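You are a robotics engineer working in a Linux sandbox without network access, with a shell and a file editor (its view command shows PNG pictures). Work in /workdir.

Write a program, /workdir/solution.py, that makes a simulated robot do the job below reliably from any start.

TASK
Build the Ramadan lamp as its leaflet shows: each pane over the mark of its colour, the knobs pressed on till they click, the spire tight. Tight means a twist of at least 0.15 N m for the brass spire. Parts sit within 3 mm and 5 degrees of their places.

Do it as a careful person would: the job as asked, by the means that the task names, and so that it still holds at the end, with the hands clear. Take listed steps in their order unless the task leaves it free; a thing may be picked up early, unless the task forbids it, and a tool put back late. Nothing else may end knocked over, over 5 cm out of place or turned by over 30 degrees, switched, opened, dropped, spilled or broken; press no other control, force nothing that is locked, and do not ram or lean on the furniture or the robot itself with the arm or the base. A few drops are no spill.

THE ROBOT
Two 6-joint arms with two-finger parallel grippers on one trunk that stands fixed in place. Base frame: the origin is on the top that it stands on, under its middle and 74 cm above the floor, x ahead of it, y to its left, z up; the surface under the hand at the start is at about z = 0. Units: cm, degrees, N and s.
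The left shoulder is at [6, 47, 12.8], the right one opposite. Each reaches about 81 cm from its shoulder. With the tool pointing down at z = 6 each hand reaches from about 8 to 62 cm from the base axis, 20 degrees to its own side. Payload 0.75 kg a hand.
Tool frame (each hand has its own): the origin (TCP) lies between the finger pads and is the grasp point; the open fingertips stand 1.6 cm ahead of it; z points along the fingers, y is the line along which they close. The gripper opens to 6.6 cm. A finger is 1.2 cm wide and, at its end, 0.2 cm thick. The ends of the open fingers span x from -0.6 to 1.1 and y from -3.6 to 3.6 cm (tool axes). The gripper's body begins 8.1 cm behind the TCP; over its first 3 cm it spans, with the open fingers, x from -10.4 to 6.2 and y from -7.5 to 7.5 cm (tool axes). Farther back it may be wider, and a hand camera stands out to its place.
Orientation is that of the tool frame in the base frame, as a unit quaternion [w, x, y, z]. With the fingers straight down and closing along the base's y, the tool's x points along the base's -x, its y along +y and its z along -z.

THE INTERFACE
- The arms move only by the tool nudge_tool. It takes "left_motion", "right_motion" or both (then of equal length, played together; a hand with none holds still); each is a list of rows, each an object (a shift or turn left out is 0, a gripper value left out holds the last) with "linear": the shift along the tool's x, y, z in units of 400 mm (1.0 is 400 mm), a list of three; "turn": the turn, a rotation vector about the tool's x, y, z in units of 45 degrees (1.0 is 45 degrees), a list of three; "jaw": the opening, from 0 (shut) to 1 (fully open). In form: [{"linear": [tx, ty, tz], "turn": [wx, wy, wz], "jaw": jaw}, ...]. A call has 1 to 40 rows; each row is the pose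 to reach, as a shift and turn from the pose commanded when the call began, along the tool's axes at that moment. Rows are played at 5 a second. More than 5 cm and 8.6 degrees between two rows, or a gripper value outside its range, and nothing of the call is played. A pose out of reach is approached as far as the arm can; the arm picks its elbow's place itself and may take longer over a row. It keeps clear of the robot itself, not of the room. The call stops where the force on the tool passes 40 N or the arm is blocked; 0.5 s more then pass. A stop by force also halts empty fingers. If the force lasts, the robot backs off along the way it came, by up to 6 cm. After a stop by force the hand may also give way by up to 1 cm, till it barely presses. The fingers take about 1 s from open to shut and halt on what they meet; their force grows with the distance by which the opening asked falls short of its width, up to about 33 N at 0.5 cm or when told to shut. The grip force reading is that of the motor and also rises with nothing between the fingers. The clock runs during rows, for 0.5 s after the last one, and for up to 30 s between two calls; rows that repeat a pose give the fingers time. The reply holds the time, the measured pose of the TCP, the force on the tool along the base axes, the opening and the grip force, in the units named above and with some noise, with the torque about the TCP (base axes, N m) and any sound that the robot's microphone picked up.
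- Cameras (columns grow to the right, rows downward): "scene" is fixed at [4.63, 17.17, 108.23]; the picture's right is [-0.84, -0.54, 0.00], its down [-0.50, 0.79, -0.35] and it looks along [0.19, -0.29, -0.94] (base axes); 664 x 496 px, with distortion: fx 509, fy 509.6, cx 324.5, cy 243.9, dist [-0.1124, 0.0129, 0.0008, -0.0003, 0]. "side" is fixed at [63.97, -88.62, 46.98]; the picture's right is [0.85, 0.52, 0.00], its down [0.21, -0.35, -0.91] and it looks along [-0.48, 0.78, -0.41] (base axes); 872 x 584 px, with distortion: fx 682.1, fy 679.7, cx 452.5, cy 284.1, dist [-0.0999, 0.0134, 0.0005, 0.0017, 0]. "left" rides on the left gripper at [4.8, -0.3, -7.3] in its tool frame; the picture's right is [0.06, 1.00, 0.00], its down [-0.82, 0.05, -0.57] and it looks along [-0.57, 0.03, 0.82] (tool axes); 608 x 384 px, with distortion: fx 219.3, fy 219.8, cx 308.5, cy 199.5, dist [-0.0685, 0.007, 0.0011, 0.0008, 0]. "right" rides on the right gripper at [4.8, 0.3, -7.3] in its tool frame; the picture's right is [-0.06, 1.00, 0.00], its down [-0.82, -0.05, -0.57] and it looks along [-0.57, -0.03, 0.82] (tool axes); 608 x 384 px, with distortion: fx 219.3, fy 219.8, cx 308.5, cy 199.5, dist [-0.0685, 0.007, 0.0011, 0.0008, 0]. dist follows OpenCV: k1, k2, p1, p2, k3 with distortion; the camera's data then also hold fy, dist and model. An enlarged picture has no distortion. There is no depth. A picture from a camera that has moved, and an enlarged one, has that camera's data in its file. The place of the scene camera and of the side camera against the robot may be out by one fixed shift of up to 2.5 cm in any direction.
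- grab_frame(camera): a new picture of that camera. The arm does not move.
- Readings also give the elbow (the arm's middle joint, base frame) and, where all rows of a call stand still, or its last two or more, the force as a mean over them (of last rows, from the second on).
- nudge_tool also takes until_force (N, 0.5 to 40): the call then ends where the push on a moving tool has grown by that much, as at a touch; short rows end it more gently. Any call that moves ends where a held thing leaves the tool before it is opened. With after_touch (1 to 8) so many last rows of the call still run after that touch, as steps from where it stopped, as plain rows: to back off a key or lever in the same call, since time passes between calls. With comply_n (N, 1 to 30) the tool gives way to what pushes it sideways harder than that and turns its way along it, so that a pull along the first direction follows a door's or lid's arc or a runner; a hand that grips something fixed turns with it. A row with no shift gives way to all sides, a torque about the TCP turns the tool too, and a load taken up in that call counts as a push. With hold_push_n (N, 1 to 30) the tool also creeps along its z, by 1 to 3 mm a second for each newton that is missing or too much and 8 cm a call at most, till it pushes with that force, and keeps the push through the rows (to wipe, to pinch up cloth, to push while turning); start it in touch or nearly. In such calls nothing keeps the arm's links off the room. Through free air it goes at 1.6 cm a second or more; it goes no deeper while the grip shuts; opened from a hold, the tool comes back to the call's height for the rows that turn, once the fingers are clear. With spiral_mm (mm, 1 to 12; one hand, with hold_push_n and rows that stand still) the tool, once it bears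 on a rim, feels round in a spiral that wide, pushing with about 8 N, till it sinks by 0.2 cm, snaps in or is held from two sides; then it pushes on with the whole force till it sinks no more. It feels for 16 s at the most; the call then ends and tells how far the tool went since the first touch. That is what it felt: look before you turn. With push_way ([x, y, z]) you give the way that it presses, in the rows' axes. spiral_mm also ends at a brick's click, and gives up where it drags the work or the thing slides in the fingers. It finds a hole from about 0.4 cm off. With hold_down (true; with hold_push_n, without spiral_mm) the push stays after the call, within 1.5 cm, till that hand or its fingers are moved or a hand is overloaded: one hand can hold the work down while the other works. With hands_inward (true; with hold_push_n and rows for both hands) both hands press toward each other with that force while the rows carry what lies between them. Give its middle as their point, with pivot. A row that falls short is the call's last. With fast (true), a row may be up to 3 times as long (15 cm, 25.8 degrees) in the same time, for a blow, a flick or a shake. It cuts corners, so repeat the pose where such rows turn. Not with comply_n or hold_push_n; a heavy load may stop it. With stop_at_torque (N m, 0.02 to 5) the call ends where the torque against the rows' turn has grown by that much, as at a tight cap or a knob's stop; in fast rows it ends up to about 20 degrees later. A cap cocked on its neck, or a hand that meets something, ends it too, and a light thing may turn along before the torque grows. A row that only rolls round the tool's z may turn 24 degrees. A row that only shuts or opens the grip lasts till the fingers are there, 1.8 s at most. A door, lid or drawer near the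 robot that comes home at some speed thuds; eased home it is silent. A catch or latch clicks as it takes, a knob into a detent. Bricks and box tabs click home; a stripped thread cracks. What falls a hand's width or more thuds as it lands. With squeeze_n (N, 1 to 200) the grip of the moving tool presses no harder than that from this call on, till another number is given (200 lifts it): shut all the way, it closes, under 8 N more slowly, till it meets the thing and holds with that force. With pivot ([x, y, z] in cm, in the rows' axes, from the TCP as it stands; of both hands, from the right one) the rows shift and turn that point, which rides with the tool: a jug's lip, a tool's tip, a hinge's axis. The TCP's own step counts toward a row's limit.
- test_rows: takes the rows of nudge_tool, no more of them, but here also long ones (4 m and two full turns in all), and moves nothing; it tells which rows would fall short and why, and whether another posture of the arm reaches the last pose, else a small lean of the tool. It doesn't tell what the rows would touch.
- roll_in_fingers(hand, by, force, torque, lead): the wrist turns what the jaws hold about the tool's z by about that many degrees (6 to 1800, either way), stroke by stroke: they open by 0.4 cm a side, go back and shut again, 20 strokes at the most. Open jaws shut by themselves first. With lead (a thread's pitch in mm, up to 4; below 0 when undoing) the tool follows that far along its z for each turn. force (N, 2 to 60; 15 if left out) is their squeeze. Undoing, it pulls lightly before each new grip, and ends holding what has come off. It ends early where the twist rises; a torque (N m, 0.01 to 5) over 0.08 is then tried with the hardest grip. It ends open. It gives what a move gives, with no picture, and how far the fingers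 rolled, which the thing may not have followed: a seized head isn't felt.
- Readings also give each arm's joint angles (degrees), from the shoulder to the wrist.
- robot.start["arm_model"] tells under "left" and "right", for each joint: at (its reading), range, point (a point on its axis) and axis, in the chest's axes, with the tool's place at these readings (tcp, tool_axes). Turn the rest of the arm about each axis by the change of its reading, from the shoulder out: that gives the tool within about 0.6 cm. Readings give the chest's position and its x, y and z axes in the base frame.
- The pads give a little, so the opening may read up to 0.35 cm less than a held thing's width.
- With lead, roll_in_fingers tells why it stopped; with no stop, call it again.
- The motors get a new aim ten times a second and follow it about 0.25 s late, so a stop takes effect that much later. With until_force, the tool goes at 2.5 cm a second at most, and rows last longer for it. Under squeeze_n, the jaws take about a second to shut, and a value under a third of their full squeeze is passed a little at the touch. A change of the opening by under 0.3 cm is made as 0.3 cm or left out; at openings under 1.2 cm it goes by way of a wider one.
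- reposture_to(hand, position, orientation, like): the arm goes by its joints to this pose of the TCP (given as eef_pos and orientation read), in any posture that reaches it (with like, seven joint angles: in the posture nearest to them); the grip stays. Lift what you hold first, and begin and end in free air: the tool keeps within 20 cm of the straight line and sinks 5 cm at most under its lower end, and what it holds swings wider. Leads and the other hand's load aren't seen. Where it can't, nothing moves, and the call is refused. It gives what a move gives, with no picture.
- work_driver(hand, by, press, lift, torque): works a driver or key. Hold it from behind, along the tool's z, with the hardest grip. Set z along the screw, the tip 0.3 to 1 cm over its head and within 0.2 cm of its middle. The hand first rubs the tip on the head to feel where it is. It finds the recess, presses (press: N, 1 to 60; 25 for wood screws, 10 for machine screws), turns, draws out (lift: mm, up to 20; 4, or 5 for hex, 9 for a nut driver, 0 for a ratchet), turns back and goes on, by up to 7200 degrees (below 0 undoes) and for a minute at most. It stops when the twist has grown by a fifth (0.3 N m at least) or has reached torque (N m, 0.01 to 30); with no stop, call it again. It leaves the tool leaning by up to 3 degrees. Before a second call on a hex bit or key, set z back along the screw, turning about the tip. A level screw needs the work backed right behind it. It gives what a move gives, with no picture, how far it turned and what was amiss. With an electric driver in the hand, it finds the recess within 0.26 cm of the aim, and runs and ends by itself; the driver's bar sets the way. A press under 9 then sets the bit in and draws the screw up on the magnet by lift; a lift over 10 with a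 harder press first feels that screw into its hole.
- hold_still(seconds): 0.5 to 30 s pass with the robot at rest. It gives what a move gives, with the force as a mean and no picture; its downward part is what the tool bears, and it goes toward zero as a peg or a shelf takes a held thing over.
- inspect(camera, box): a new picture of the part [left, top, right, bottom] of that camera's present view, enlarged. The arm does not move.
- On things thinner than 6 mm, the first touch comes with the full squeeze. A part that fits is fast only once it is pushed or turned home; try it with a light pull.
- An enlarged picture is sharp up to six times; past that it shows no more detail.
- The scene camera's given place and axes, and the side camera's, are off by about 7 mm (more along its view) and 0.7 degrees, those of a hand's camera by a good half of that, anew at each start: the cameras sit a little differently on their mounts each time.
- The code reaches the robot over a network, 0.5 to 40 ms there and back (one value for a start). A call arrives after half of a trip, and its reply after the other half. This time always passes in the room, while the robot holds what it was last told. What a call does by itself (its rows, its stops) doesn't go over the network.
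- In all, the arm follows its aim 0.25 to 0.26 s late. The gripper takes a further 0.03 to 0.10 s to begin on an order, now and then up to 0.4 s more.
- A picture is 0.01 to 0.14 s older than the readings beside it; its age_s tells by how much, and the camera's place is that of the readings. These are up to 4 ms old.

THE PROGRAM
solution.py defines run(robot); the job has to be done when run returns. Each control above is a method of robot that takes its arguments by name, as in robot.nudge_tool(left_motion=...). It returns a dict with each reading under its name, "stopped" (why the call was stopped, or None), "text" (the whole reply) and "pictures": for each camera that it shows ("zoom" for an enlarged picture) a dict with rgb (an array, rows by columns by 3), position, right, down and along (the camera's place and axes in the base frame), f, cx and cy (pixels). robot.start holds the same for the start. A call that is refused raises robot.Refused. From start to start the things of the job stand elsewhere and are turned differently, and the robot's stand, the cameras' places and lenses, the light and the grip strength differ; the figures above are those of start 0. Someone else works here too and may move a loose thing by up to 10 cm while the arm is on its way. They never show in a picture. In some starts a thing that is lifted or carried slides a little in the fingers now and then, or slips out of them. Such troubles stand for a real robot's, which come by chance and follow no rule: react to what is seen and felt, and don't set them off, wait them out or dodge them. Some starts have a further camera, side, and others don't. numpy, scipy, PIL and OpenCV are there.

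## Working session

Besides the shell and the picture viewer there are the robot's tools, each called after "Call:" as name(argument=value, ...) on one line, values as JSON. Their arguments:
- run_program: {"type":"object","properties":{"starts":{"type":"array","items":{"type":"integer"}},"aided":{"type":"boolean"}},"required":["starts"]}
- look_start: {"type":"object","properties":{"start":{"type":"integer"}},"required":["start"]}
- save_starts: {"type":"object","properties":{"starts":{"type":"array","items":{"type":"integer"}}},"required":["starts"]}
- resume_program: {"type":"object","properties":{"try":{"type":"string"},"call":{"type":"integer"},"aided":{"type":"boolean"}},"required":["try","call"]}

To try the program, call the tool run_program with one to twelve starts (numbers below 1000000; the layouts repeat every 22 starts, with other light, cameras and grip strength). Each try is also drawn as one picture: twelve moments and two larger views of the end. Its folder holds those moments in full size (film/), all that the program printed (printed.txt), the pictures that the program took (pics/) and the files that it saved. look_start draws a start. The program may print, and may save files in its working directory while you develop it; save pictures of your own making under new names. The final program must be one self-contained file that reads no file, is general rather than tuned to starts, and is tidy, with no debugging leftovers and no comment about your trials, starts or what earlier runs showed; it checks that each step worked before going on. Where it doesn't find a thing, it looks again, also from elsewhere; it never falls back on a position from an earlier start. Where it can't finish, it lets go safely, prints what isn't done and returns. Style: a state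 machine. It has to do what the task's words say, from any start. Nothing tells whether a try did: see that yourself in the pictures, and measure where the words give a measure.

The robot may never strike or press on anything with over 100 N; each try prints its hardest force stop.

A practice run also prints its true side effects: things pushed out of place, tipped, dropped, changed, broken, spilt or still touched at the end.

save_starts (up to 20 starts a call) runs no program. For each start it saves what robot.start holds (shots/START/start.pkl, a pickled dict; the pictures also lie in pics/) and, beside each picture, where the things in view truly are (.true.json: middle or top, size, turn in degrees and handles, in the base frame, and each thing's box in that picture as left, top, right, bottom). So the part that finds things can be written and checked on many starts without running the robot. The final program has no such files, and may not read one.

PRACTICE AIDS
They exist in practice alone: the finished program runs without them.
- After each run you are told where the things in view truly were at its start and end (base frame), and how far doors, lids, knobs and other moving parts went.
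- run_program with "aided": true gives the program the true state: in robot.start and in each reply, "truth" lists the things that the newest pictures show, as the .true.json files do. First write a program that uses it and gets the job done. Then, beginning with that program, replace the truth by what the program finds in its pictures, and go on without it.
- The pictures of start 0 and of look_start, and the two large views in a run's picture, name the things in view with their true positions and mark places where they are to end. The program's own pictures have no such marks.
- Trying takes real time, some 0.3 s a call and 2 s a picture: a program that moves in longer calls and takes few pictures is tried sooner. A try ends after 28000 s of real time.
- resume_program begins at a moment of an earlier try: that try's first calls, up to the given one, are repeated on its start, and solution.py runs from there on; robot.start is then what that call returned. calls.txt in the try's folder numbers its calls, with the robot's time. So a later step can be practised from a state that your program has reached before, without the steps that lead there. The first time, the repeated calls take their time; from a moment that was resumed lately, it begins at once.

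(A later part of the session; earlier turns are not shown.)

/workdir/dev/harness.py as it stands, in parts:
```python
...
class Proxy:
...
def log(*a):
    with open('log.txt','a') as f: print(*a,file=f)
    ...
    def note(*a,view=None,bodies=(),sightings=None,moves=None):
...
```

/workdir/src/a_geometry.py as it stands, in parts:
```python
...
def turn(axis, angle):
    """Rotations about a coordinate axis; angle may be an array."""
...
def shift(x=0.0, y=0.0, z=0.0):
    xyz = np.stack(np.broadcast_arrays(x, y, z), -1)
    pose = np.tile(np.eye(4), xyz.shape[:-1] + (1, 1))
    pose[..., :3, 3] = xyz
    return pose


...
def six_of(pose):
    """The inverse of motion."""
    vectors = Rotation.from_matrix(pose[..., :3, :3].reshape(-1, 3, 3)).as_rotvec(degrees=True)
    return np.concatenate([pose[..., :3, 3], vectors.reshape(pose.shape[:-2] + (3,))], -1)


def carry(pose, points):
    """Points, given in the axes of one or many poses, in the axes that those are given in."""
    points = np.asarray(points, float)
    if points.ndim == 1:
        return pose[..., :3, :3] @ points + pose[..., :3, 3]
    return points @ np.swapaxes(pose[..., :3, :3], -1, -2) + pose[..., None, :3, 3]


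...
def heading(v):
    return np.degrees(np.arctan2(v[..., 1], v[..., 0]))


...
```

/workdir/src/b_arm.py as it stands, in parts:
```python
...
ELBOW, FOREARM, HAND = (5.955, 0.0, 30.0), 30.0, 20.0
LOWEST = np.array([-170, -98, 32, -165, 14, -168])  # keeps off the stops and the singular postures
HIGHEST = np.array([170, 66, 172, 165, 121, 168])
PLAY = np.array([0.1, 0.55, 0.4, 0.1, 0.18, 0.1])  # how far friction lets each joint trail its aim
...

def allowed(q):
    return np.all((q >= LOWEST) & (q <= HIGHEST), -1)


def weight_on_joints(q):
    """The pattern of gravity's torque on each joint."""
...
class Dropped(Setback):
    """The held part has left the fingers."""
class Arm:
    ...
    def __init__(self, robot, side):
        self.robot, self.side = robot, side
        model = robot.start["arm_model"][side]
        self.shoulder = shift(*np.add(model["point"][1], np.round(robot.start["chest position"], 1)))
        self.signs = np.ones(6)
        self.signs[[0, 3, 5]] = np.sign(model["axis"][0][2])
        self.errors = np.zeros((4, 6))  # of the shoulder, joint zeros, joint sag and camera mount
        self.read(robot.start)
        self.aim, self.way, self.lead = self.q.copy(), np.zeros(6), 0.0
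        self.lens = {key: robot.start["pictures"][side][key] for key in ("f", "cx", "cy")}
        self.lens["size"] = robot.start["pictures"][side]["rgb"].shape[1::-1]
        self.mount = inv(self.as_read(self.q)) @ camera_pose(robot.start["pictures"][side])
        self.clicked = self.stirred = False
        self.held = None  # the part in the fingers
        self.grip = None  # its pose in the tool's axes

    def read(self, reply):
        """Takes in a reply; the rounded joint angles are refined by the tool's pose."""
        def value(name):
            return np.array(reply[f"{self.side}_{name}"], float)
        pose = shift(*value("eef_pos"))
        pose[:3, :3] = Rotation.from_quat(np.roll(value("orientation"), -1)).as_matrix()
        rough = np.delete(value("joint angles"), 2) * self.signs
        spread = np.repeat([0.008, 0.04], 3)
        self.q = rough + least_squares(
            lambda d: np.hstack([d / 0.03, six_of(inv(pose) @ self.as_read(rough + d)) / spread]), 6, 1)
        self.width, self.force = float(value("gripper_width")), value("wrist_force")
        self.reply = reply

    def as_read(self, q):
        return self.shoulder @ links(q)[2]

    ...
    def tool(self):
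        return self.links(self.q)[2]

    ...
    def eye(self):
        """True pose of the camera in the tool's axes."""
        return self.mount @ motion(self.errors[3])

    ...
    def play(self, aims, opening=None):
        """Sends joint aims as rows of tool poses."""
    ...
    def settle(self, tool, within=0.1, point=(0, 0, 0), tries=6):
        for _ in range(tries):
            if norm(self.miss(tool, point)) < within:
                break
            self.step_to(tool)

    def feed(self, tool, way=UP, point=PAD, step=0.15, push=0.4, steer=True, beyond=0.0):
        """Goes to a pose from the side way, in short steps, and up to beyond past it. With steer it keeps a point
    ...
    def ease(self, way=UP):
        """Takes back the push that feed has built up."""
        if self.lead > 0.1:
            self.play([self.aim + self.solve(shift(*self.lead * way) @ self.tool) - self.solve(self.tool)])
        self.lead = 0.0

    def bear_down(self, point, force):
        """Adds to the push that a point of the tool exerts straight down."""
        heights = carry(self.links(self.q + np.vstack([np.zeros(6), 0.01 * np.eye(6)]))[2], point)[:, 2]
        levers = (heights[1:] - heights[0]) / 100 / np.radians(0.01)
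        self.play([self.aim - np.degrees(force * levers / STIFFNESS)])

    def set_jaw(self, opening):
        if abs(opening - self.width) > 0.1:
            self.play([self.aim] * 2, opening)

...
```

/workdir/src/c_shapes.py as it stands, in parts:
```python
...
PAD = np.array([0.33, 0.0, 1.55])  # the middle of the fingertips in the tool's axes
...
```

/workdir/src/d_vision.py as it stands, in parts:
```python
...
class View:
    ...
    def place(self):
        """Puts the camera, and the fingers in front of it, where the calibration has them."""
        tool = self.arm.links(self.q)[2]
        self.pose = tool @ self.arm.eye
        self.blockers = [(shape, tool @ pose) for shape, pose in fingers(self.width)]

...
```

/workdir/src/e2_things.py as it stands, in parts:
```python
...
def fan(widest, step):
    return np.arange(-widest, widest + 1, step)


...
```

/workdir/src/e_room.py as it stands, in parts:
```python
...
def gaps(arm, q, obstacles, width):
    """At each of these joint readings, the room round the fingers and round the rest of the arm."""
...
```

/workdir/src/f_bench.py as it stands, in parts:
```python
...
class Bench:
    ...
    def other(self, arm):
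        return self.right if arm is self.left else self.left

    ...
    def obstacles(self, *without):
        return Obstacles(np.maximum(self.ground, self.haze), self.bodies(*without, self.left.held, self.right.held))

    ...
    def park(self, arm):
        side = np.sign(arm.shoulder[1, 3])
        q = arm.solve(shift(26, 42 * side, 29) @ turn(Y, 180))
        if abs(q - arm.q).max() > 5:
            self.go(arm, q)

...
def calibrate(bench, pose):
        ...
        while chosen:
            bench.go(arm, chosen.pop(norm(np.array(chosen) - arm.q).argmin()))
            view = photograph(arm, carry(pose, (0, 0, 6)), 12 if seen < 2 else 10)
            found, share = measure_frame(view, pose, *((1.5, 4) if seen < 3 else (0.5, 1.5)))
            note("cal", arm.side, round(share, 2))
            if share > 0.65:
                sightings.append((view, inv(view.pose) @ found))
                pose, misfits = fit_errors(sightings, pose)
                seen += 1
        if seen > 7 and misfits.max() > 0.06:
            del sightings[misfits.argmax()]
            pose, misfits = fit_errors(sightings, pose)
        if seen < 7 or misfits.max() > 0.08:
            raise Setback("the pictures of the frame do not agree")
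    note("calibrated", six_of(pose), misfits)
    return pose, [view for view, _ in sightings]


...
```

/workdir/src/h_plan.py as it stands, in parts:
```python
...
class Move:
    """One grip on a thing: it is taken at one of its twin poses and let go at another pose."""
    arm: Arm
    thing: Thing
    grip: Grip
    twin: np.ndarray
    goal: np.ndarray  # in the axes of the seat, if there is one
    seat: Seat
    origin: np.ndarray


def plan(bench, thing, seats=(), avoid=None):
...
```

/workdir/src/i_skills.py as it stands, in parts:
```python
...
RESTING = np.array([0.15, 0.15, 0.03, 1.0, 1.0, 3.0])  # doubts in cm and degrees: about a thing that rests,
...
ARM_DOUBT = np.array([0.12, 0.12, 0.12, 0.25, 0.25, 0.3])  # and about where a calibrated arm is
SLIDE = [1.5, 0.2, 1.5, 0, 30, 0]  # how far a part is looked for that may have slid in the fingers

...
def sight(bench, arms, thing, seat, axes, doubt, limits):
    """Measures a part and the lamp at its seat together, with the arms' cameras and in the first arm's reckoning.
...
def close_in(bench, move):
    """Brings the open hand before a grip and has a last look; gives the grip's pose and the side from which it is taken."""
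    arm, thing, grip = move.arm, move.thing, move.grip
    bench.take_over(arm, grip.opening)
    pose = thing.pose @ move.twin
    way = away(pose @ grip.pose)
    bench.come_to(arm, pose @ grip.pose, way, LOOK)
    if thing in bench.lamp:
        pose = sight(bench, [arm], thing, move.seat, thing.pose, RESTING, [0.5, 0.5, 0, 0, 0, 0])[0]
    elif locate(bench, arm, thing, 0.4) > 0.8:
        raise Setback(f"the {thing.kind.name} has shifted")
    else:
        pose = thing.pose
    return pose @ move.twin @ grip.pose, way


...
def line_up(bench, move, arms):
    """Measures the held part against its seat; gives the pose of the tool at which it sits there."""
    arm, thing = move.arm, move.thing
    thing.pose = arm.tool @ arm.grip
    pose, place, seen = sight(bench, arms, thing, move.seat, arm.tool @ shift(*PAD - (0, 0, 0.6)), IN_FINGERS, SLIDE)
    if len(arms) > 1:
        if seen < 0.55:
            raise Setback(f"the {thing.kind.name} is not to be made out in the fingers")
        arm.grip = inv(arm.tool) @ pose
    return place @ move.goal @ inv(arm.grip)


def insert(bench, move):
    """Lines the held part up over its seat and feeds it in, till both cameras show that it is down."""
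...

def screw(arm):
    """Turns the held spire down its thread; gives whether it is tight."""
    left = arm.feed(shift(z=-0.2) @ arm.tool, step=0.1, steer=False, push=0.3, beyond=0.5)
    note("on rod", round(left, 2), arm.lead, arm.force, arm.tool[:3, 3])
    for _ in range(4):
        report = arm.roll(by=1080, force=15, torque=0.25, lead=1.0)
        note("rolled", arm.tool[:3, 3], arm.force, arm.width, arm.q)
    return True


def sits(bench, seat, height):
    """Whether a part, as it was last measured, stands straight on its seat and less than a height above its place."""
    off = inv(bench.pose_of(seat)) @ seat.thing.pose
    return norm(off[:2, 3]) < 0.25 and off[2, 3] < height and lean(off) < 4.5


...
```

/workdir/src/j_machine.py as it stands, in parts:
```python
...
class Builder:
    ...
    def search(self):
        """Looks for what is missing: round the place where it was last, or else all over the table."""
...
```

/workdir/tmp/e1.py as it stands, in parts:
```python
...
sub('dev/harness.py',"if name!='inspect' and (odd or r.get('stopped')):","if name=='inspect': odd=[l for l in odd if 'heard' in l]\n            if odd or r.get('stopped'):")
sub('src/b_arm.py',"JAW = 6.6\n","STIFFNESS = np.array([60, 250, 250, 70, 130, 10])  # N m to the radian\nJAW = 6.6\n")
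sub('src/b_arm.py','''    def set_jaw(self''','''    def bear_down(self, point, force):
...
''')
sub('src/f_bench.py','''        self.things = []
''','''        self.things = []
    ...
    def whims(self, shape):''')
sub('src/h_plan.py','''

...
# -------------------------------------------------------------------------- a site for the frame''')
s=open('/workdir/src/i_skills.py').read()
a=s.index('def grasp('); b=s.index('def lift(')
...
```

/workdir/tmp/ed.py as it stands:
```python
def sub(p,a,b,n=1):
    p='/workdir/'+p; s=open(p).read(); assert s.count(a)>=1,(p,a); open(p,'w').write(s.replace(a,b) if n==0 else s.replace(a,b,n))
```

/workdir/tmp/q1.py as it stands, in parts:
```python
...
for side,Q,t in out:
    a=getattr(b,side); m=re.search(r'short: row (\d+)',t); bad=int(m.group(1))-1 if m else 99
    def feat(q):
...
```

```bash
cd /workdir; cat src/j_machine.py dev/drive.py dev/harness.py
```

```text
from i_skills import *

# ------------------------------------------------------------------------------- the state machine

PATIENCE = 16  # setbacks in a row before the job is given up


class Builder:
    """Each state is a method that does one step and gives the next state."""

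    def __init__(self, robot):
        self.bench = Bench(robot)
        self.marks = None  # how red each side's mark is
        self.pulls = 0
        self.task = None  # the part to fetch, its seats and a mask of the ground to keep off
        self.move = None
        self.trouble = None
        self.last_seen = None  # the place of the thing that was lost last

    def run(self, state, refusal):
        while state:
            note("state", state.__name__, machine=self)
            try:
                state = state()
            except (Setback, refusal) as trouble:
                note("SETBACK", trouble)
                self.trouble = trouble
                self.bench.setbacks += 1
                state = self.recover if self.bench.setbacks <= PATIENCE else self.finish

    def take_bearings(self):
        bench = self.bench
        views = bench.sweep()
        pose, close = calibrate(bench, spot_frame(views))
        for view in views + close:
            view.place()
        self.marks = read_marks(views + close, pose)
        reddest = np.sort(self.marks)
        if reddest[3] - reddest[2] < 0.3:
            raise Setback("the marks cannot be read")
        bench.things = [Thing(frame, pose)]
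        take_stock(bench, views)
        bench.steps = seats_of_lamp([red_pane if mark >= reddest[3] else green_pane for mark in self.marks])
        bench.setbacks = 0
        note("stock", self.marks, [(kind.name, bench.lacks(kind)) for kind in KINDS if bench.lacks(kind)])
        return self.choose

    def choose(self):
        """Decides what comes next."""
        bench = self.bench
        pull = self.pulls < 3 and len(bench.lamp) == 1 and plan_pull(bench)
        if pull:
            *self.move, in_the_way = pull
            in_the_way = [thing for thing in in_the_way if thing.setbacks < 2]
            if not in_the_way:
                return self.pull
            self.task = in_the_way[0], [], np.any([footprint(FRAME, pose, 3) for pose in self.move[2][::2]], 0)
            return self.fetch
        seats = next(filter(None, ([seat for seat in step if not seat.done] for step in bench.steps)), None)
        if not seats:
            return self.finish
        for seat in seats:
            if seat.thing:
                self.task = seat.thing, [seat], None
                return self.press_home if seat.kind is knob and sits(bench, seat, 0.5) else self.regrip
        loose = [thing for thing in bench.things if thing not in bench.lamp and any(seat.kind is thing.kind for seat in seats)]
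        if not loose:
            return self.search
        thing = min(loose, key=lambda thing: thing.setbacks)
        self.task = thing, [seat for seat in seats if seat.kind is thing.kind], None
        return self.fetch

    def pull(self):
        self.pulls += 1
        self.task = None
        pull_frame(self.bench, *self.move)
        return self.find_lamp

    def find_lamp(self):
        """Measures the frame anew, first where it should be, then round that place."""
        bench, lamp = self.bench, self.bench.the(frame)
        arm = min(bench.arms, key=lambda arm: (arm.held is not None, norm(arm.tool[:3, 3] - lamp.middle)))
        bench.take_over(arm)
        bench.face(arm, lamp, [28, 34], [15, 30])
        views, hidden = [photograph(arm, lamp.middle, 13)], [thing.body for thing in bench.lamp[1:]]
        sightings = [Sighting(views[0], *lamp.body, hidden)]
        search_edges(sightings, lamp.pose, ARM_DOUBT * 2, [2, 2, 0, 0, 0, 15], 3)
        pose = sightings[0].pose
        note("lamp", six_of(pose), round(agreeing(sightings), 2), sightings=sightings)
        if agreeing(sightings) < 0.6:
            bench.haze[footprint(*lamp.body, 10)] = max(thing.middle[2] + thing.kind.shape.radius for thing in bench.things)
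            views += bench.sweep(places_round(lamp.middle, 10))
            poses = spot_frame(views) @ SIXFOLD
            turned = abs(wrap(heading(poses[:, :3, 0]) - heading(lamp.pose[:3, 0])))
            pose = poses[np.argmax([read_marks(views, pose) @ self.marks for pose in poses] - turned / 200)]
            bench.haze[:] = 0
        bench.move_lamp(pose)
        return self.deliver if bench.other(arm).held else self.choose

    def search(self):
        """Looks for what is missing: round the place where it was last, or else all over the table."""
        bench, near = self.bench, self.last_seen is not None
        views = bench.sweep(places_round(self.last_seen, 9) if near else WHOLE_TABLE)
        if not near:
            bench.things = [thing for thing in bench.things if thing in bench.lamp or thing.kind in FITTINGS]
        take_stock(bench, views)
        self.last_seen = None
        missing = [kind.name for kind in KINDS if kind not in FITTINGS and bench.lacks(kind)]
        note("searched", near, missing)
        if missing and near:
            return self.search
        bench.haze[:] = 0
        if missing:
            raise Setback(f"the {missing[0]} is not to be found")
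        return self.choose

    def fetch(self):
        examine(self.bench, self.task[0])
        self.move = plan(self.bench, *self.task)
        note("move", self.move.arm.side, round(180 - lean(self.move.origin @ self.move.grip.pose)), round(180 - lean((self.bench.pose_of(self.move.seat) if self.move.seat else np.eye(4)) @ self.move.goal @ self.move.grip.pose)), "seat" if self.move.seat else self.move.goal[:3, 3])
        grasp(self.bench, self.move)
        lift(self.bench, self.move.arm)
        return self.deliver

    def deliver(self):
        move = self.move
        if not move.seat:
            put_down(self.bench, move)
            return self.choose
        move.arm.clicked = False
        insert(self.bench, move)
        return self.fasten

    def regrip(self):
        """Takes hold of a part that is on its seat: to tighten it, or to take it off and try again."""
        bench, seat = self.bench, self.task[1][0]
        self.move = plan_on_seat(bench, seat, seat.kind.grips)
        grasp(bench, self.move)
        if seat.kind is spire and sits(bench, seat, 0.6):
            return self.fasten
        seat.thing = None
        lift(bench, self.move.arm)
        return self.deliver

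    def fasten(self):
        """Presses a knob home or screws the spire tight, and lets the part go."""
        bench, move = self.bench, self.move
        arm, seat = move.arm, move.seat
        seat.thing = move.thing
        seat.fast = press(arm, arm.grip[:3, 3]) if seat.kind is knob else screw(arm) if seat.kind is spire else True
        let_go(bench, arm, move.grip.opening)
        seat.thing.pose = bench.pose_of(seat)
        bench.back_out(arm)
        return self.check

    def press_home(self):
        """Presses a knob again that has not clicked. One that is all the way down cannot click any more."""
        bench, seat = self.bench, self.task[1][0]
        self.move = plan_on_seat(bench, seat, KNOB_PRESSES)
        seat.fast = press_on_cone(bench, self.move)
        seat.fast = seat.fast or look_at_seat(bench, self.move.arm, seat) and sits(bench, seat, 0.08)
        return self.check

    def check(self):
        bench, seat = self.bench, self.move.seat
        if not look_at_seat(bench, self.move.arm, seat):
            thing, seat.thing = seat.thing, None
            raise Lost(thing)
        if not (seat.fast and sits(bench, seat, 0.25)):
            raise Setback(f"the {seat.kind.name} is not home")
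        seat.thing.pose, seat.done, bench.setbacks = bench.pose_of(seat), True, 0
        return self.choose

    def recover(self):
        """Finds out where a setback has left things."""
        bench, lost = self.bench, getattr(self.trouble, "thing", None)
        if not bench.steps:
            return self.take_bearings
        for arm in bench.arms:
            arm.ease()
            if arm.held and (isinstance(self.trouble, Dropped) or arm.width < 0.08):
                lost, arm.held = arm.held, None
                lost.pose = arm.tool @ arm.grip
        if self.task:
            self.task[0].setbacks += 1
        if lost in bench.lamp:
            return self.find_lamp
        if lost:
            bench.forget(lost)
            self.last_seen = lost.middle
            return self.search
        if any(arm.held for arm in bench.arms):
            if self.move.seat and self.move.thing.setbacks % 3 == 0:
                self.move = replace(self.move, goal=self.move.origin, seat=None)
            return self.deliver
        return self.choose

    def finish(self):
        """Puts down what is still held, takes the hands away and tells what is not done."""
        bench = self.bench
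        for arm in sorted(bench.arms, key=lambda arm: arm.held is None):
            for _ in range(3):
                try:
                    if arm.held:
                        put_down(bench, replace(self.move, goal=self.move.origin, seat=None))
                    bench.park(arm)
                    break
                except (Setback, arm.robot.Refused) as trouble:
                    self.trouble = trouble
        left = [seat.kind.name for seat in bench.seats if not seat.done]
        if left or not bench.steps:
            print(f"Not done: {', '.join(left) or 'everything'} ({self.trouble}).")
        else:
            print("The lamp is built.")


def run(robot):
    builder = Builder(robot)
    builder.run(builder.take_bearings, robot.Refused)
"""dev runner: logs, checkpoints (cN.pkl = (machine, state name)), resume"""
from harness import *
import harness,a_geometry,j_machine
from j_machine import *
def go(robot,resume=None,stop=None,prepare=None,pics=True):
    byref(); robot=Proxy(robot); show=noter(robot,pics)
    def listen(*a,machine=None,**k):
        show(*a,**k)
        if machine is not None:
            if a[1] in('choose','deliver','fasten','recover','search','find_lamp'):
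                t=machine.trouble; machine.trouble=None; dump('c%d'%robot.n,(machine,a[1],type(t).__name__,str(t),getattr(t,'thing',None))); machine.trouble=t
            if stop and stop(machine,a[1]): raise StopIteration
    a_geometry.LISTENERS.append(listen)
    if resume:
        robot.n=int(re.search(r'c(\d+)\.pkl',resume).group(1)); C=load('/workdir/runs/'+resume)
        if prepare: m,state=prepare(C)
        else:
            m,state=C[:2]
            m.trouble=Lost(C[4]) if C[2]=='Lost' else Dropped(C[3]) if C[2]=='Dropped' else Setback(C[3])
        revive(m.bench,robot)
    else: m,state=Builder(robot),'take_bearings'
    try: m.run(getattr(m,state),robot.Refused)
    except StopIteration: pass
    log('END cpu %.0f'%time.process_time(),'MB',__import__('resource').getrusage(0).ru_maxrss//1024)
import os; os.environ["OPENBLAS_NUM_THREADS"]="1"
import re,sys,pickle,time,copy,glob; sys.path.insert(0,'/workdir/src')
import numpy as np
np.set_printoptions(precision=2,suppress=True,linewidth=200)
class Proxy:
    """counts calls, logs truth; not pickled"""
    def __init__(s,robot): s._r=robot; s.start=robot.start; s.Refused=robot.Refused; s.n=0; s.truth=[]; s.t=0
    def __getattr__(s,name):
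        if name.startswith('__'): raise AttributeError(name)
        f=getattr(s._r,name)
        def call(**k):
            s.n+=1; r=f(**k); s.t=r.get('time_s',s.t)
            if 'truth' in r: s.truth=r['truth']
            t=r.get('text','')
            odd=[l for l in t.split('\n') if not re.match(r'(left_|right_|time_s|chest |stops so far|(left|right) joints allow)',l)]
            if name=='inspect': odd=[l for l in odd if 'heard' in l]
            if odd or r.get('stopped'): log('   [%d]'%s.n,r.get('stopped'),' / '.join(odd)[:400])
            return r
        return call
    def __reduce__(s): return (type(None),())
def log(*a):
    with open('log.txt','a') as f: print(*a,file=f)
import gzip
def dump(name,obj):
    with gzip.open(name+'.pkl','wb',1) as f: pickle.dump(obj,f)
def load(p): return pickle.load(gzip.open(p) if open(p,'rb').read(2)==b'\x1f\x8b' else open(p,'rb'))
def revive(b,robot):
    for a in b.arms: a.robot=robot
def noter(robot,pics=True):
    """replacement for note(): logs words and writes overlay pictures"""
    import cv2
    from show import bgr,dots,mont
    def note(*a,view=None,bodies=(),sightings=None,moves=None):
        log('%d %ds'%(robot.n,robot.t),*a)
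        if not pics: return
        if view is not None:
            im=bgr(view)
            for s,p in bodies: dots(im,view,s,p)
            cv2.imwrite('n%04d.jpg'%robot.n,im)
        if sightings:
            ims={}
            for s in sightings:
                p=s.pose
                dots(ims.setdefault(id(s.view),bgr(s.view)),s.view,s.shape,p,(255,0,255) if s.doubts[0]==0 else (255,255,0),s.others,sp=4)
            mont(list(ims.values()),'n%04d.jpg'%robot.n,len(ims),500)
            if pics>1: dump('s%04d'%robot.n,(sightings,moves))
    return note
import copyreg
def _kind(name):
    import e2_things
    return next(k for k in e2_things.KINDS if k.name==name)
def _shape(name):
    import c_shapes
    return c_shapes.FINGERS[name] if name in (1,-1) else getattr(c_shapes,name)
def byref():
    import e2_things,c_shapes
    copyreg.pickle(e2_things.Kind,lambda k:(_kind,(k.name,)))
    names={id(v):k for k,v in vars(c_shapes).items() if isinstance(v,c_shapes.Shape)}; names.update({id(v):k for k,v in c_shapes.FINGERS.items()})
    copyreg.pickle(c_shapes.Shape,lambda s:(_shape,(names[id(s)],)))
```

```bash
cd /workdir; ls runs | tail -20; ls runs/035_start3 | head -30; cat tmp/lg.py tmp/ed.py tmp/lv.py; grep -v "^   \[" runs/035_start3/log.txt | tail -130 | cut -c1-170
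```

```text
021_start0
022_start0
023_start0
024_start0
025_start0
026_start0
027_start0
028_start0
029_start0
030_start0
031_start0
032_start0
033_start0
034_start0
034_start1
034_start2
034_start3
035_start3
036_start1
036_start2
calls.txt
film
film.png
log.txt
pics
printed.txt
solution.py
w0523.jpg
w0531.jpg
w0554.jpg
w0575.jpg
w0598.jpg
w0622.jpg
w0644.jpg
w0664.jpg
w0679.jpg
w0681.jpg
w0683.jpg
"""lg.py RUN [from] [to] [regex]: condensed log"""
import sys,re,glob
for d in sorted(glob.glob('/workdir/runs/%s*'%sys.argv[1])):
    lo,hi=(int(sys.argv[2]) if len(sys.argv)>2 else 0),(int(sys.argv[3]) if len(sys.argv)>3 else 10**9)
    pat=sys.argv[4] if len(sys.argv)>4 else ''
    print('==',d.split('/')[-1]); n=0
    for l in open(d+'/log.txt'):
        m=re.match(r'\s*\[?(\d+)',l); n=int(m.group(1)) if m else n
        if lo<=n<=hi and re.search(pat,l):
            l=re.sub(r'^(\d+) \d+s',r'\1',l.strip()); l=re.sub(r'\s+',' ',l).replace('[ ','[').replace(' ]',']').replace('0.','.').replace('-. ','0 ').replace(' . ',' 0 ') if 0 else re.sub(r'(?<!\d)0\.(?=\d)','.',re.sub(r'\s+',' ',l).replace('[ ','[').replace(' ]',']'))
            print(l[:int(sys.argv[5]) if len(sys.argv)>5 else 200])
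def sub(p,a,b,n=1):
    p='/workdir/'+p; s=open(p).read(); assert s.count(a)>=1,(p,a); open(p,'w').write(s.replace(a,b) if n==0 else s.replace(a,b,n))
import sys,json; sys.path.insert(0,'/workdir/dev')
from drive import *
from show import bgr,dots,mont
byref()
def machine(run,n=None):
    ns=sorted(int(re.search(r'c(\d+)\.pkl',p).group(1)) for p in glob.glob(f'/workdir/runs/{run}/c[0-9]*.pkl'))
    k=ns[-1] if n is None else max([m for m in ns if m<=n] or ns[:1])
    return load(f'/workdir/runs/{run}/c{k}.pkl')[0]
def view(run,n,b,width=6.6,side=None):
    files=sorted(int(os.path.basename(f).split('_')[0]) for f in glob.glob(f'/workdir/runs/{run}/pics/*_zoom.json'))
    calls=[int(l.split()[0]) for l in open(f'/workdir/runs/{run}/calls.txt') if 'inspect' in l][-len(files):]
    n=files[calls.index(n)]
    p=json.load(open(f'/workdir/runs/{run}/pics/{n:03d}_zoom.json')); p['rgb']=cv2.imread(f'/workdir/runs/{run}/pics/{n:03d}_zoom.png')[...,::-1].copy()
    best=None
    for a in b.arms:
        if side and a.side!=side: continue
        w=a.width; a.width=width; v=View(a,p); a.width=w
        if np.isfinite(v.q).all() and (best is None or norm(v.pose[:3,3]-a.shoulder[:3,3])<norm(best.pose[:3,3]-best.arm.shoulder[:3,3])): best=v
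    return best
517 0s sight spire [-0.13  0.    0.12 -0.21 -0.25 -0.13] base [ 0.08  0.24 -0.27] [-0.04 -0.04  0.29] 0.37/180 0.92/235 0.80/104 0.80/148 0.24/21 0.46/140
grip [ -0.14  -0.23   1.71  -0.06 179.15  -0.12] axis [19.6   7.08 23.73]
room [0.   0.8  0.8  0.8  0.8  0.8  0.97 0.8  0.8  0.8  0.92 0.8  0.98 0.8  0.99 0.8  0.8  0.8  0.8  0.8  0.8  0.8  0.8 ] [9.2  8.11 7.2  6.63 6.51 6.89 7.66 8.68 9.67 9.
0.6953624910616192 0.4274198122548647
523 on [19.66  7.1  26.13] [-71.02  13.6   65.21   0.01 100.63   4.29] [-1.6 -1.2 10.4] 2.35 [32.0]
0.00/0.4 0.08/0.5 0.05/0.0 0.04/0.2 0.06/0.4 0.04/0.4 0.06/0.6
531 turned [19.83  6.99 26.12] [-70.88  13.29  65.68   0.08  99.62 108.27] [ 1.  -5.4  8.4] 2.35 [31.0]
miss [ 0.07 -0.04  0.01]
0.03/0.1 0.02/0.1 0.01/0.2 0.02/0.3 0.05/0.3 0.05/0.2 0.02/0.1 0.01/0.3 0.01/0.2 0.03/0.2 0.04/0.2 0.02/0.1 0.05/0.1 0.07/0.3
554 turned [19.64  6.91 25.8 ] [-71.22  13.69  65.72   0.21  99.84 108.91] [-0.9  3.8 -0.4] 2.24 [31.0]
miss [ 0.05 -0.   -0.02]
0.03/0.1 0.03/0.1 0.05/0.5 0.05/0.3 0.05/0.1 0.04/0.1 0.01/0.1 0.01/0.4 0.05/0.1 0.02/0.4 0.06/0.0 0.01/0.4 0.02/0.5 0.02/0.1
575 turned [19.57  6.83 25.99] [-71.33  14.02  64.89   0.19 100.5  110.62] [-0.2 -1.8  2. ] 2.4 [31.0]
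miss [ 0.05 -0.05 -0.01]
0.03/0.5 0.05/0.0 0.04/0.4 0.05/0.2 0.01/0.2 0.05/-0.0 0.07/0.2 0.01/0.4 0.05/0.4 0.03/0.5 0.01/0.3 0.03/0.4 0.05/0.1 0.05/0.2
598 turned [19.68  6.97 25.79] [-71.09  13.39  66.17   0.09  99.44 110.03] [ 1.4 -7.7  7.1] 2.24 [31.0]
miss [ 0.07 -0.01 -0.12]
0.00/-0.2 0.04/-0.0 0.01/0.1 0.03/0.2 0.00/0.4 0.03/0.4 0.04/0.2 0.02/0.1 0.02/0.5 0.04/0.6 -0.02/0.3 0.03/0.3 0.04/0.4 0.04/0.4
622 turned [19.74  7.08 26.34] [-70.99  13.05  65.6    0.17  99.87 108.97] [-0.4  0.  -5. ] 2.38 [30.0]
miss [-0.    0.02  0.03]
0.03/0.2 0.03/0.1 0.05/0.3 0.03/0.3 0.02/0.1 0.06/0.3 0.02/-0.2 0.04/0.1 0.06/0.1 0.04/0.3 0.03/0.4 0.04/0.1 0.02/0.4 0.04/0.1
644 turned [19.56  6.93 25.74] [-71.12  13.44  66.21  -0.21  99.44 110.1 ] [-0.4  1.4  0.3] 2.4 [32.0]
miss [-0.01  0.   -0.02]
0.04/0.3 0.08/0.4 0.07/-0.0 0.04/-0.1 0.03/-0.0 0.02/0.1 -0.01/0.4 0.00/0.3 0.03/0.4 0.06/0.1 -0.01/0.2 0.03/0.3 0.05/0.3 0.07/0.2
664 turned [19.66  7.05 25.61] [-71.11  13.23  66.77   0.15  99.12 109.7 ] [0.1 0.2 0.1] 2.24 [32.0]
miss [-0.03  0.05 -0.04]
0.05/0.4 0.04/0.3 0.02/0.3 0.04/0.2 0.12/0.5 0.21/1.7 0.17/1.1 0.28/1.7 0.31/2.3
679 turned [19.73  7.34 25.83] [-70.63  12.37  67.56  -0.41  98.7   32.98] [ 1.  -3.1  0.1] 2.35 [30.0]
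681 end [19.58  7.32 25.83] [-70.82  12.37  67.56  -0.41  98.77  35.39] [ 0.6 -1.4 -0.7] 3.54 [31.0]
683 end [19.63  7.2  29.77] [-70.79  15.2   55.67  -0.44 107.99  35.38] [-2.5  7.4 -5.9] 3.54 [31.0]
```

View /workdir/start0/pics/000_side.png

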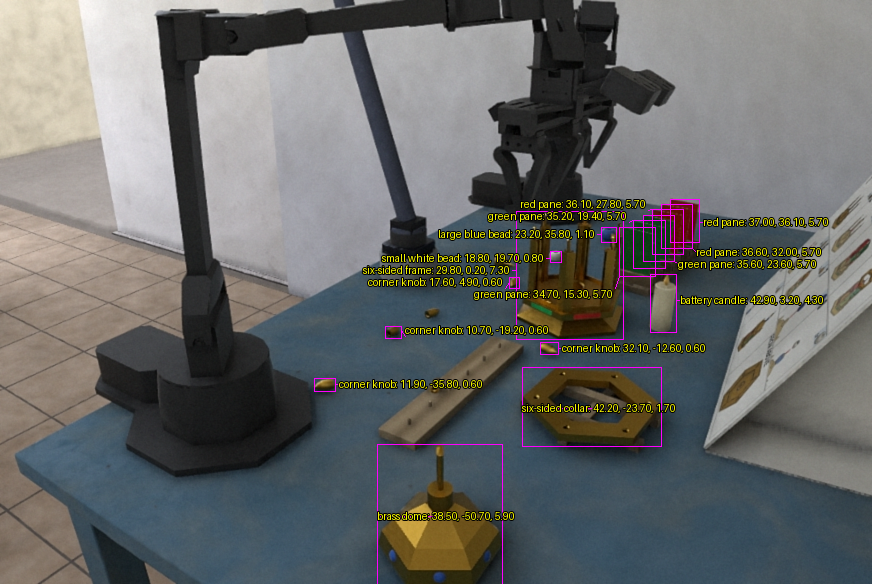

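```bash
cd /workdir; cat runs/035_start3/solution.py; tail -30 runs/035_start3/printed.txt | cut -c1-300; python tmp/lg.py 036_start2 70 100 '' 220; sed -n 85,100p runs/036_start2/calls.txt | cut -c1-200
```

```text
import sys; sys.path.insert(0,'/workdir/dev')
from drive import *
def run(robot):
    byref(); robot=Proxy(robot); robot.n=513; a_geometry.LISTENERS.append(noter(robot,0))
    m=load('/workdir/runs/034_start3/c513.pkl')[0]; b=m.bench; revive(b,robot); b.setbacks=0
    a=m.move.arm; o=b.other(a); mv=m.move
    def tr(w):
        v=photograph(o,carry(a.tool,PAD),2.5); cv2.imwrite('w%04d.jpg'%robot.n,v.rgb[...,::-1])
        log(robot.n,w,a.tool[:3,3],a.q,a.force,a.width,[t['yaw'] for t in robot.truth if 'dome' in t['name']])
    tw=lambda: np.array(a.reply[a.side+'_wrist_torque'])[2]
    tool=line_up(b,mv,[a,o]); axis=(tool@a.grip)[:3,3]; log('grip',six_of(a.grip),'axis',axis)
    q=np.tile(a.q,(23,1)); q[:,5]=np.arange(-165,166,15); log('room',np.minimum(*gaps(a,q,b.obstacles(),3.5)),apart(a,q,coarse_points(o,o.q)))
    left=a.feed(tool,point=a.grip[:3,3],step=0.1,steer=False,push=0.35); log(left,a.lead); tr('on')
    z=a.tool[2,3]; tight=0
    for k in range(9):
        T=[]
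        while a.q[5]<100 and tight<3:
            a.play([a.aim+(0,0,0,0,0,7.5),a.aim+(0,0,0,0,0,15)]); T.append((tw(),round(a.aim[5]-a.q[5],2))); z-=0.1*15/360
            tight+=abs(tw())>0.2
        log(' '.join('%.2f/%.1f'%t for t in T)); tr('turned')
        a.ease(); a.set_jaw(3.5)
        if tight: break
        q=a.q.copy(); q[5]=-100; a.follow([q])
        goal=shift(*axis[:2],z)@turn(Z,heading(a.tool[:3,0])+180)@turn(Y,180)
        a.settle(goal,0.08); log('miss',a.miss(goal)); a.set_jaw(0)
    tr('end'); a.step_to(shift(z=4)@a.tool); tr('end')
== 036_start2
73 cal right .81
76 cal right .81
79 cal right .82
82 cal right .81
85 cal right .81
88 cal right .8
91 cal right .83
94 cal right .22
97 cal right .22
85 141.1 s inspect
86 146.2 s nudge_tool
87 147.2 s hold_still
88 147.2 s inspect
89 151.6 s nudge_tool
90 152.7 s hold_still
91 152.7 s inspect
92 157.5 s nudge_tool
93 158.6 s hold_still
94 158.6 s inspect
95 163.1 s nudge_tool
96 164.1 s hold_still
97 164.2 s inspect
98 172.4 s nudge_tool
99 176.2 s nudge_tool
100 177.2 s hold_still
```

```bash
cd /workdir; grep -h "reach" runs/0[2-3]*/log.txt | cut -c1-330 | sort | uniq | head -30; python tmp/lg.py 034_start1 700 730 '' 250; cat dev/fake.py
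```

```text
   [2] None left hand out of reach, approached as far as the arm can: row 19 (row 19: the arm is stretched; short by 1.9 cm and 2.0 degrees)
   [716] None left hand out of reach, approached as far as the arm can: row 16 (row 16: the arm can't take that pose from this posture; short by 2.0 cm and 4.0 degrees)
   [848] None right hand out of reach, approached as far as the arm can: row 3 (row 3: the arm would meet the robot's body; short by 0.7 cm and 1.0 degrees)
2 7s SETBACK the left arm was stopped: out of reach
716 972s SETBACK the left arm was stopped: out of reach
== 034_start1
[716] None left hand out of reach, approached as far as the arm can: row 16 (row 16: the arm can't take that pose from this posture; short by 2.0 cm and 4.0 degrees)
716 SETBACK the left arm was stopped: out of reach
716 state recover
END cpu 89 MB 313
from harness import *
from b_arm import *
class Fake:
    """kinematic stand-in for planning tests"""
    Refused=RuntimeError
    def __init__(s,n):
        s.start=load(f'/workdir/shots/{n}/start.pkl'); s.A={h:Arm(s,h) for h in('left','right')}
        s.T={h:a.as_read(a.q) for h,a in s.A.items()}; s.w={h:6.6 for h in s.A}; s.t=0; s.n=0
    def __reduce__(s): return (type(None),())
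    def reply(s):
        r=dict(stopped=None,text='',time_s=s.t)
        for h,a in s.A.items():
            q=joints_for(inv(a.shoulder)@s.T[h])
            r.update({h+'_eef_pos':s.T[h][:3,3],h+'_orientation':np.roll(Rotation.from_matrix(s.T[h][:3,:3]).as_quat(),1),h+'_joint angles':np.insert(q*a.signs,2,0),h+'_gripper_width':s.w[h],h+'_wrist_force':np.zeros(3)})
        return r
    def nudge_tool(s,**k):
        s.n+=1
        for h in s.A:
            rows=k.get(h+'_motion')
            if rows:
                P=[s.T[h]]+[s.T[h]@motion(np.r_[np.multiply(r['linear'],40),np.multiply(r['turn'],45)]) for r in rows]
                d=six_of(inv(np.array(P[:-1]))@np.array(P[1:])); assert len(rows)<=40 and norm(d[:,:3]).max()<5 and norm(d[:,3:]).max()<8.6,d
                s.T[h]=P[-1]; s.t+=.5+.2*len(rows)
                if 'jaw' in rows[0]: s.w[h]=rows[0]['jaw']*6.6
        return s.reply()
    def inspect(s,camera,box):
        s.n+=1; a=s.A[camera]; C=s.T[camera]@a.mount; z=608/(box[2]-box[0])
        return dict(pictures=dict(zoom=dict(rgb=np.zeros((384,608,3),np.uint8),f=219.3*z,cx=(308.5-box[0])*z,cy=(199.5-box[1])*z,position=C[:3,3],right=C[:3,0],down=C[:3,1],along=C[:3,2])))
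```

```bash
cd /workdir; cat > solution.py <<'E'
import sys; sys.path.insert(0,'/workdir/dev')
from drive import *
def run(robot):
    a=Arm(robot,'left'); log(a.q,robot.start['arm_model']['left']['range'])
    def test(route):
        qs=np.vstack([np.linspace(p,n,14)[1:] for p,n in zip([a.q]+route,route)])
        steps=six_of(inv(a.as_read(a.q))@a.as_read(qs)); rows=[{"linear":(s[:3]/40).tolist(),"turn":(s[3:]/45).tolist()} for s in steps]
        try: t=robot.test_rows(left_motion=rows)['text']
        except robot.Refused as e: return log('refused',e)
        m=re.search(r'row (\d+)',t); log(route[-1],'->',qs[int(m.group(1))-1] if m else '',t[:260].replace('\n',' / ') if m else t[:60])
    mid=np.array([-20,0,70,0,80,0.])
    for j,v in [(2,12),(2,182),(1,-105),(1,72),(4,2),(4,128),(3,178),(3,-178),(5,178),(5,-178),(0,170),(0,-170)]:
        q=mid.copy(); q[j]=v; test([mid,q])
    for q in ([0,30,15,0,100,0],[0,-30,15,0,100,0],[0,-90,60,0,100,0],[0,-90,170,0,30,0],[0,-60,30,90,16,0],[0,-60,120,160,16,100],[0,-40,40,0,100,0],[0,-50,60,0,100,0]): test([mid,np.array(q,float)])
E
```

```text
(no output)
```

Call:
run_program(starts=[1])

```text
start 1: the program ran to its end; ended at 0 s after 20 calls; force stops 0; side effects: none; picture: runs/037_start1/film.png
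truly, at the start (base frame, cm): six-sided frame middle [32.7, -1.4, 7.3], turned -89.0 degrees; battery candle middle [41.2, 12.9, 4.3], turned 76.0 degrees; red pane middle [32.1, 32.9, 5.7], turned -3.0 degrees; green pane middle [31.4, 20.4, 5.7], turned -3.0 degrees; red pane middle [31.9, 28.7, 5.7], turned -3.0 degrees; green pane middle [31.1, 16.2, 5.7], turned -3.0 degrees; red pane middle [31.6, 24.5, 5.7], turned -3.0 degrees; green pane middle [30.8, 12.0, 5.7], turned -3.0 degrees; six-sided collar middle [40.9, -22.3, 1.7], turned -89.0 degrees; brass dome middle [45.0, -42.1, 5.9], turned -14.0 degrees; large blue bead middle [40.4, 20.1, 1.1], turned 45.0 degrees; small white bead middle [22.6, 10.6, 0.8], turned 36.0 degrees; corner knob middle [9.4, 3.6, 0.6], turned 158.0 degrees; corner knob middle [18.7, -4.0, 0.6], turned -118.0 degrees; corner knob middle [29.2, -13.2, 1.9], turned -73.0 degrees; corner knob middle [47.1, 4.3, 0.6], turned 125.0 degrees
truly, at the end (base frame, cm): six-sided frame middle [32.7, -1.4, 7.3], turned -89.0 degrees; battery candle middle [41.2, 12.9, 4.3], turned 76.0 degrees; red pane middle [32.1, 32.9, 5.7], turned -3.0 degrees; green pane middle [31.4, 20.4, 5.7], turned -3.0 degrees; red pane middle [31.9, 28.7, 5.7], turned -3.0 degrees; green pane middle [31.1, 16.2, 5.7], turned -3.0 degrees; red pane middle [31.6, 24.5, 5.7], turned -3.0 degrees; green pane middle [30.8, 12.0, 5.7], turned -3.0 degrees; six-sided collar middle [40.9, -22.3, 1.7], turned -89.0 degrees; brass dome middle [45.0, -42.1, 5.9], turned -14.0 degrees; large blue bead middle [40.4, 20.1, 1.1], turned 45.0 degrees; small white bead middle [22.6, 10.6, 0.8], turned 36.0 degrees; corner knob middle [9.4, 3.6, 0.6], turned 158.0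 degrees; corner knob middle [18.7, -4.0, 0.6], turned -118.0 degrees; corner knob middle [29.2, -13.2, 1.9], turned -73.0 degrees; corner knob middle [47.1, 4.3, 0.6], turned 125.0 degrees
```

```bash
cd /workdir; cat runs/037_start1/log.txt | cut -c1-330
```

```text
[-51.64  16.56  59.17  -0.08 105.19 -51.37] [[-175.0, 175.0], [-104.0, 70.0], [0.0, 0.0], [2.0, 178.0], [-175.0, 175.0], [-105.0, 126.0], [-175.0, 175.0]]
[-20.   0.  12.   0.  80.   0.] ->  every row is in reach
[-20.   0. 182.   0.  80.   0.] -> [-20.     0.   147.54   0.    80.     0.  ] left hand would fall short: row 22, 23, 24, 25, 26 (row 22: the arm would meet the robot's body; short by 5.5 cm and 8.0 degrees; no clear posture reaches the last pose from here)
[ -20. -105.   70.    0.   80.    0.] -> [-20.   -40.38  70.     0.    80.     0.  ] left hand would fall short: row 18, 19, 20, 21, 22, 23, 24, 25, 26 (row 18: the arm can't take that pose from this posture; short by 1.0 cm and 1.0 degrees; no clear posture reaches the last pose from here)
[-20.  72.  70.   0.  80.   0.] -> [-20.  72.  70.   0.  80.   0.] left hand would fall short: row 26 (row 26: joint 2 at its end (1 is at the shoulder); short by 0.6 cm and 1.0 degrees; no clear posture reaches the last pose from here; it does with the tool turned by [4.0, -13.0, -7.0] degrees about the base axes)
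[-20.   0.  70.   0.   2.   0.] ->  every row is in reach
[-20.   0.  70.   0. 128.   0.] -> [-20.   0.  70.   0. 128.   0.] left hand would fall short: row 26 (row 26: joint 5 at its end (1 is at the shoulder); short by 0.7 cm and 2.0 degrees; no clear posture reaches the last pose from here; it does with the tool turned by [6.0, -13.0, -3.0] degrees about the base axes)
[-20.   0.  70. 178.  80.   0.] ->  every row is in reach
[ -20.    0.   70. -178.   80.    0.] -> [ -20.    0.   70. -178.   80.    0.] left hand would fall short: row 26 (row 26: the arm is stretched; short by 4.1 cm and 297.0 degrees; another posture of the arm reaches the last pose)
[-20.   0.  70.   0.  80. 178.] -> [-20.     0.    70.     0.    80.   164.31] left hand would fall short: row 25, 26 (row 25: joint 5 at its end (1 is at the shoulder); short by 0.2 cm and 203.0 degrees; no clear posture reaches the last pose from here; it does with the tool turned by [12.0, -4.0, 8.0] degrees about the base ax
[ -20.    0.   70.    0.   80. -178.] ->  every row is in reach
[170.   0.  70.   0.  80.   0.] ->  every row is in reach
[-170.    0.   70.    0.   80.    0.] ->  every row is in reach
[  0.  30.  15.   0. 100.   0.] ->  every row is in reach
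[  0. -30.  15.   0. 100.   0.] -> [ -6.15 -20.77  31.92   0.    93.85   0.  ] left hand would fall short: row 22, 23, 24, 25, 26 (row 22: the arm is stretched; short by 0.7 cm and 1.0 degrees; another posture of the arm reaches the last pose)
[  0. -90.  60.   0. 100.   0.] -> [-10.77 -41.54  65.38   0.    89.23   0.  ] left hand would fall short: row 19, 20, 21, 22, 23, 24, 25, 26 (row 19: the arm can't take that pose from this posture; short by 4.1 cm and 4.0 degrees; no clear posture reaches the last pose from here)
[  0. -90. 170.   0.  30.   0.] -> [  0. -90. 170.   0.  30.   0.] left hand would fall short: row 26 (row 26: the arm would meet the robot's body; short by 1.4 cm and 2.0 degrees; no clear posture reaches the last pose from here; it does with the tool turned by [-5.0, 0.0, -14.0] degrees about the base axes)
[  0. -60.  30.  90.  16.   0.] -> [ -9.23 -32.31  48.46  48.46  45.54   0.  ] left hand would fall short: row 20, 21, 22, 23, 24, 25, 26 (row 20: the arm can't take that pose from this posture; short by 6.3 cm and 9.0 degrees; another posture of the arm reaches the last pose)
[  0. -60. 120. 160.  16. 100.] -> [ -1.54 -55.38 116.15 147.69  20.92  92.31] left hand would fall short: row 25 (row 25: the arm is stretched; short by 1.9 cm and 252.0 degrees; another posture of the arm reaches the last pose)
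[  0. -40.  40.   0. 100.   0.] -> [ -4.62 -30.77  46.92   0.    95.38   0.  ] left hand would fall short: row 23, 24, 25, 26 (row 23: the arm can't take that pose from this posture; short by 2.7 cm and 3.0 degrees; another posture of the arm reaches the last pose)
[  0. -50.  60.   0. 100.   0.] -> [ -4.62 -38.46  62.31   0.    95.38   0.  ] left hand would fall short: row 23, 24, 25, 26 (row 23: the arm can't take that pose from this posture; short by 3.0 cm and 3.0 degrees; another posture of the arm reaches the last pose)
```

```bash
cd /workdir; cat > tmp/e.py <<'E'
from ed import sub
sub('src/b_arm.py','''def allowed(q):
    return np.all((q >= LOWEST) & (q <= HIGHEST), -1)
''','''def allowed(q):
    """Whether joint angles lie within their limits, with the wrist well out from the turret's axis."""
    outward = FOREARM * (np.sin(np.radians(q[..., 1] + 11)) + np.sin(np.radians(q[..., 1] + q[..., 2])))
    return np.all((q >= LOWEST) & (q <= HIGHEST), -1) & (outward > 7)
''')
sub('src/b_arm.py','''self.width, self.force = float(value("gripper_width")), value("wrist_force")
        self.reply = reply''','''self.width, self.force, self.torque = float(value("gripper_width")), value("wrist_force"), value("wrist_torque")
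        self.reply = reply''')
sub('src/b_arm.py','''    def set_jaw(self''','''    def slacken(self):
        """Takes back the lead that the aim has for friction, so that the arm stays where it is."""
        self.play([self.aim - PLAY * self.way])
        self.way = np.zeros(6)

    def roll(self, angle):
        """Turns the last joint alone."""
        count = int(abs(angle) / 8) + 1
        self.play(self.aim + np.outer(np.linspace(0, angle, count + 1)[1:], np.eye(6)[5]))

    def set_jaw(self''')
s=open('/workdir/src/i_skills.py').read()
i,j=s.index('def screw(arm):'),s.index('def sits(')
s=s[:i]+'''def roll_range(bench, arm):
    """The angles between which the last joint may turn where the hand is."""
    angles = fan(150, 15)
    q = np.c_[np.tile(arm.q[:5], (len(angles), 1)), angles]
    blocked = angles[gaps(arm, q, bench.obstacles(), arm.width)[1] < 0.5]
    return (blocked[blocked < arm.q[5]].max(initial=-165) + 15, blocked[blocked > arm.q[5]].min(initial=165) - 15)


def screw(bench, move):
    """Turns the held spire down its thread, stroke by stroke; gives whether it has come tight."""
    arm, foot = move.arm, move.arm.grip[:3, 3]
    bench.park(bench.other(arm))
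    left = arm.feed(shift(z=-0.9) @ arm.tool, point=foot, step=0.1, steer=False, push=0.35)
    first, last = roll_range(bench, arm)
    note("on rod", round(left, 2), arm.lead, arm.force, carry(arm.tool, foot) - move.place[:3, 3], first, last)
    arm.roll(min(0, max(first, last - 240) - arm.q[5]))
    height = carry(arm.tool, foot)[2] - move.place[2, 3]
    for _ in range(14):
        twists = []
        while arm.q[5] < last:
            arm.roll(15)
            twists.append(abs(arm.torque[2]))
            height = max(0, height - PITCH * 15 / 360)
            if min(twists[-2:]) > TIGHT + 0.09 and len(twists) > 1 or min(twists[-5:]) > TIGHT + 0.04 and len(twists) > 4:
                note("tight", np.array(twists), arm.aim[5] - arm.q[5], arm.tool[:3, 3])
                return True
        note("stroke", np.array(twists), arm.tool[:3, 3], arm.force, arm.width)
        arm.ease()
        arm.set_jaw(move.grip.opening)
        arm.roll(first - arm.q[5])
        upright = turn(Z, heading(arm.tool[:3, 0]) + 180) @ turn(Y, 180)
        arm.settle(shift(*move.place[:3, 3] + UP * (min(height, 0.5) + 0.55 + PAD[2])) @ upright, 0.08, (0, 0, PAD[2]))
        arm.slacken()
        arm.set_jaw(0)
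        if abs(arm.width - move.grip.width) > 0.45:
            raise Dropped("the spire is no longer on its rod")
        arm.bear_down(foot, 3)
    return False


'''+s[j:]
s=s.replace('''SLIDE = [''','''PITCH, TIGHT = 0.1, 0.15  # of the spire's thread, in cm and N m
SLIDE = [''')
s=s.replace('''        arm.grip = inv(arm.tool) @ pose
    return place @''','''        arm.grip = inv(arm.tool) @ pose
    move.place = place
    return place @''')
open('/workdir/src/i_skills.py','w').write(s)
sub('src/h_plan.py','''    origin: np.ndarray
''','''    origin: np.ndarray
    place: np.ndarray = None  # the seat's pose as this arm's camera saw it last
''')
sub('src/i_skills.py','''        pose = sight(bench, [arm], thing, move.seat, thing.pose, RESTING, [0.5, 0.5, 0, 0, 0, 0])[0]''','''        pose, move.place, _ = sight(bench, [arm], thing, move.seat, thing.pose, RESTING, [0.5, 0.5, 0, 0, 0, 0])''')
sub('src/j_machine.py','else screw(arm) if','else screw(bench, move) if')
# calibrate: give up early
sub('src/f_bench.py','''                seen += 1
        if seen > 7''','''                seen += 1
            elif seen + len(chosen) < 7:
                break
        if seen > 7''')
E
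cd tmp; python e.py; cd ..; grep -n "def settle" -A6 src/b_arm.py
```

```text
172:    def settle(self, tool, within=0.1, point=(0, 0, 0), tries=6):
173-        for _ in range(tries):
174-            if norm(self.miss(tool, point)) < within:
175-                break
176-            self.step_to(tool)
177-
178-    def feed(self, tool, way=UP, point=PAD, step=0.15, push=0.4, steer=True, beyond=0.0):
```

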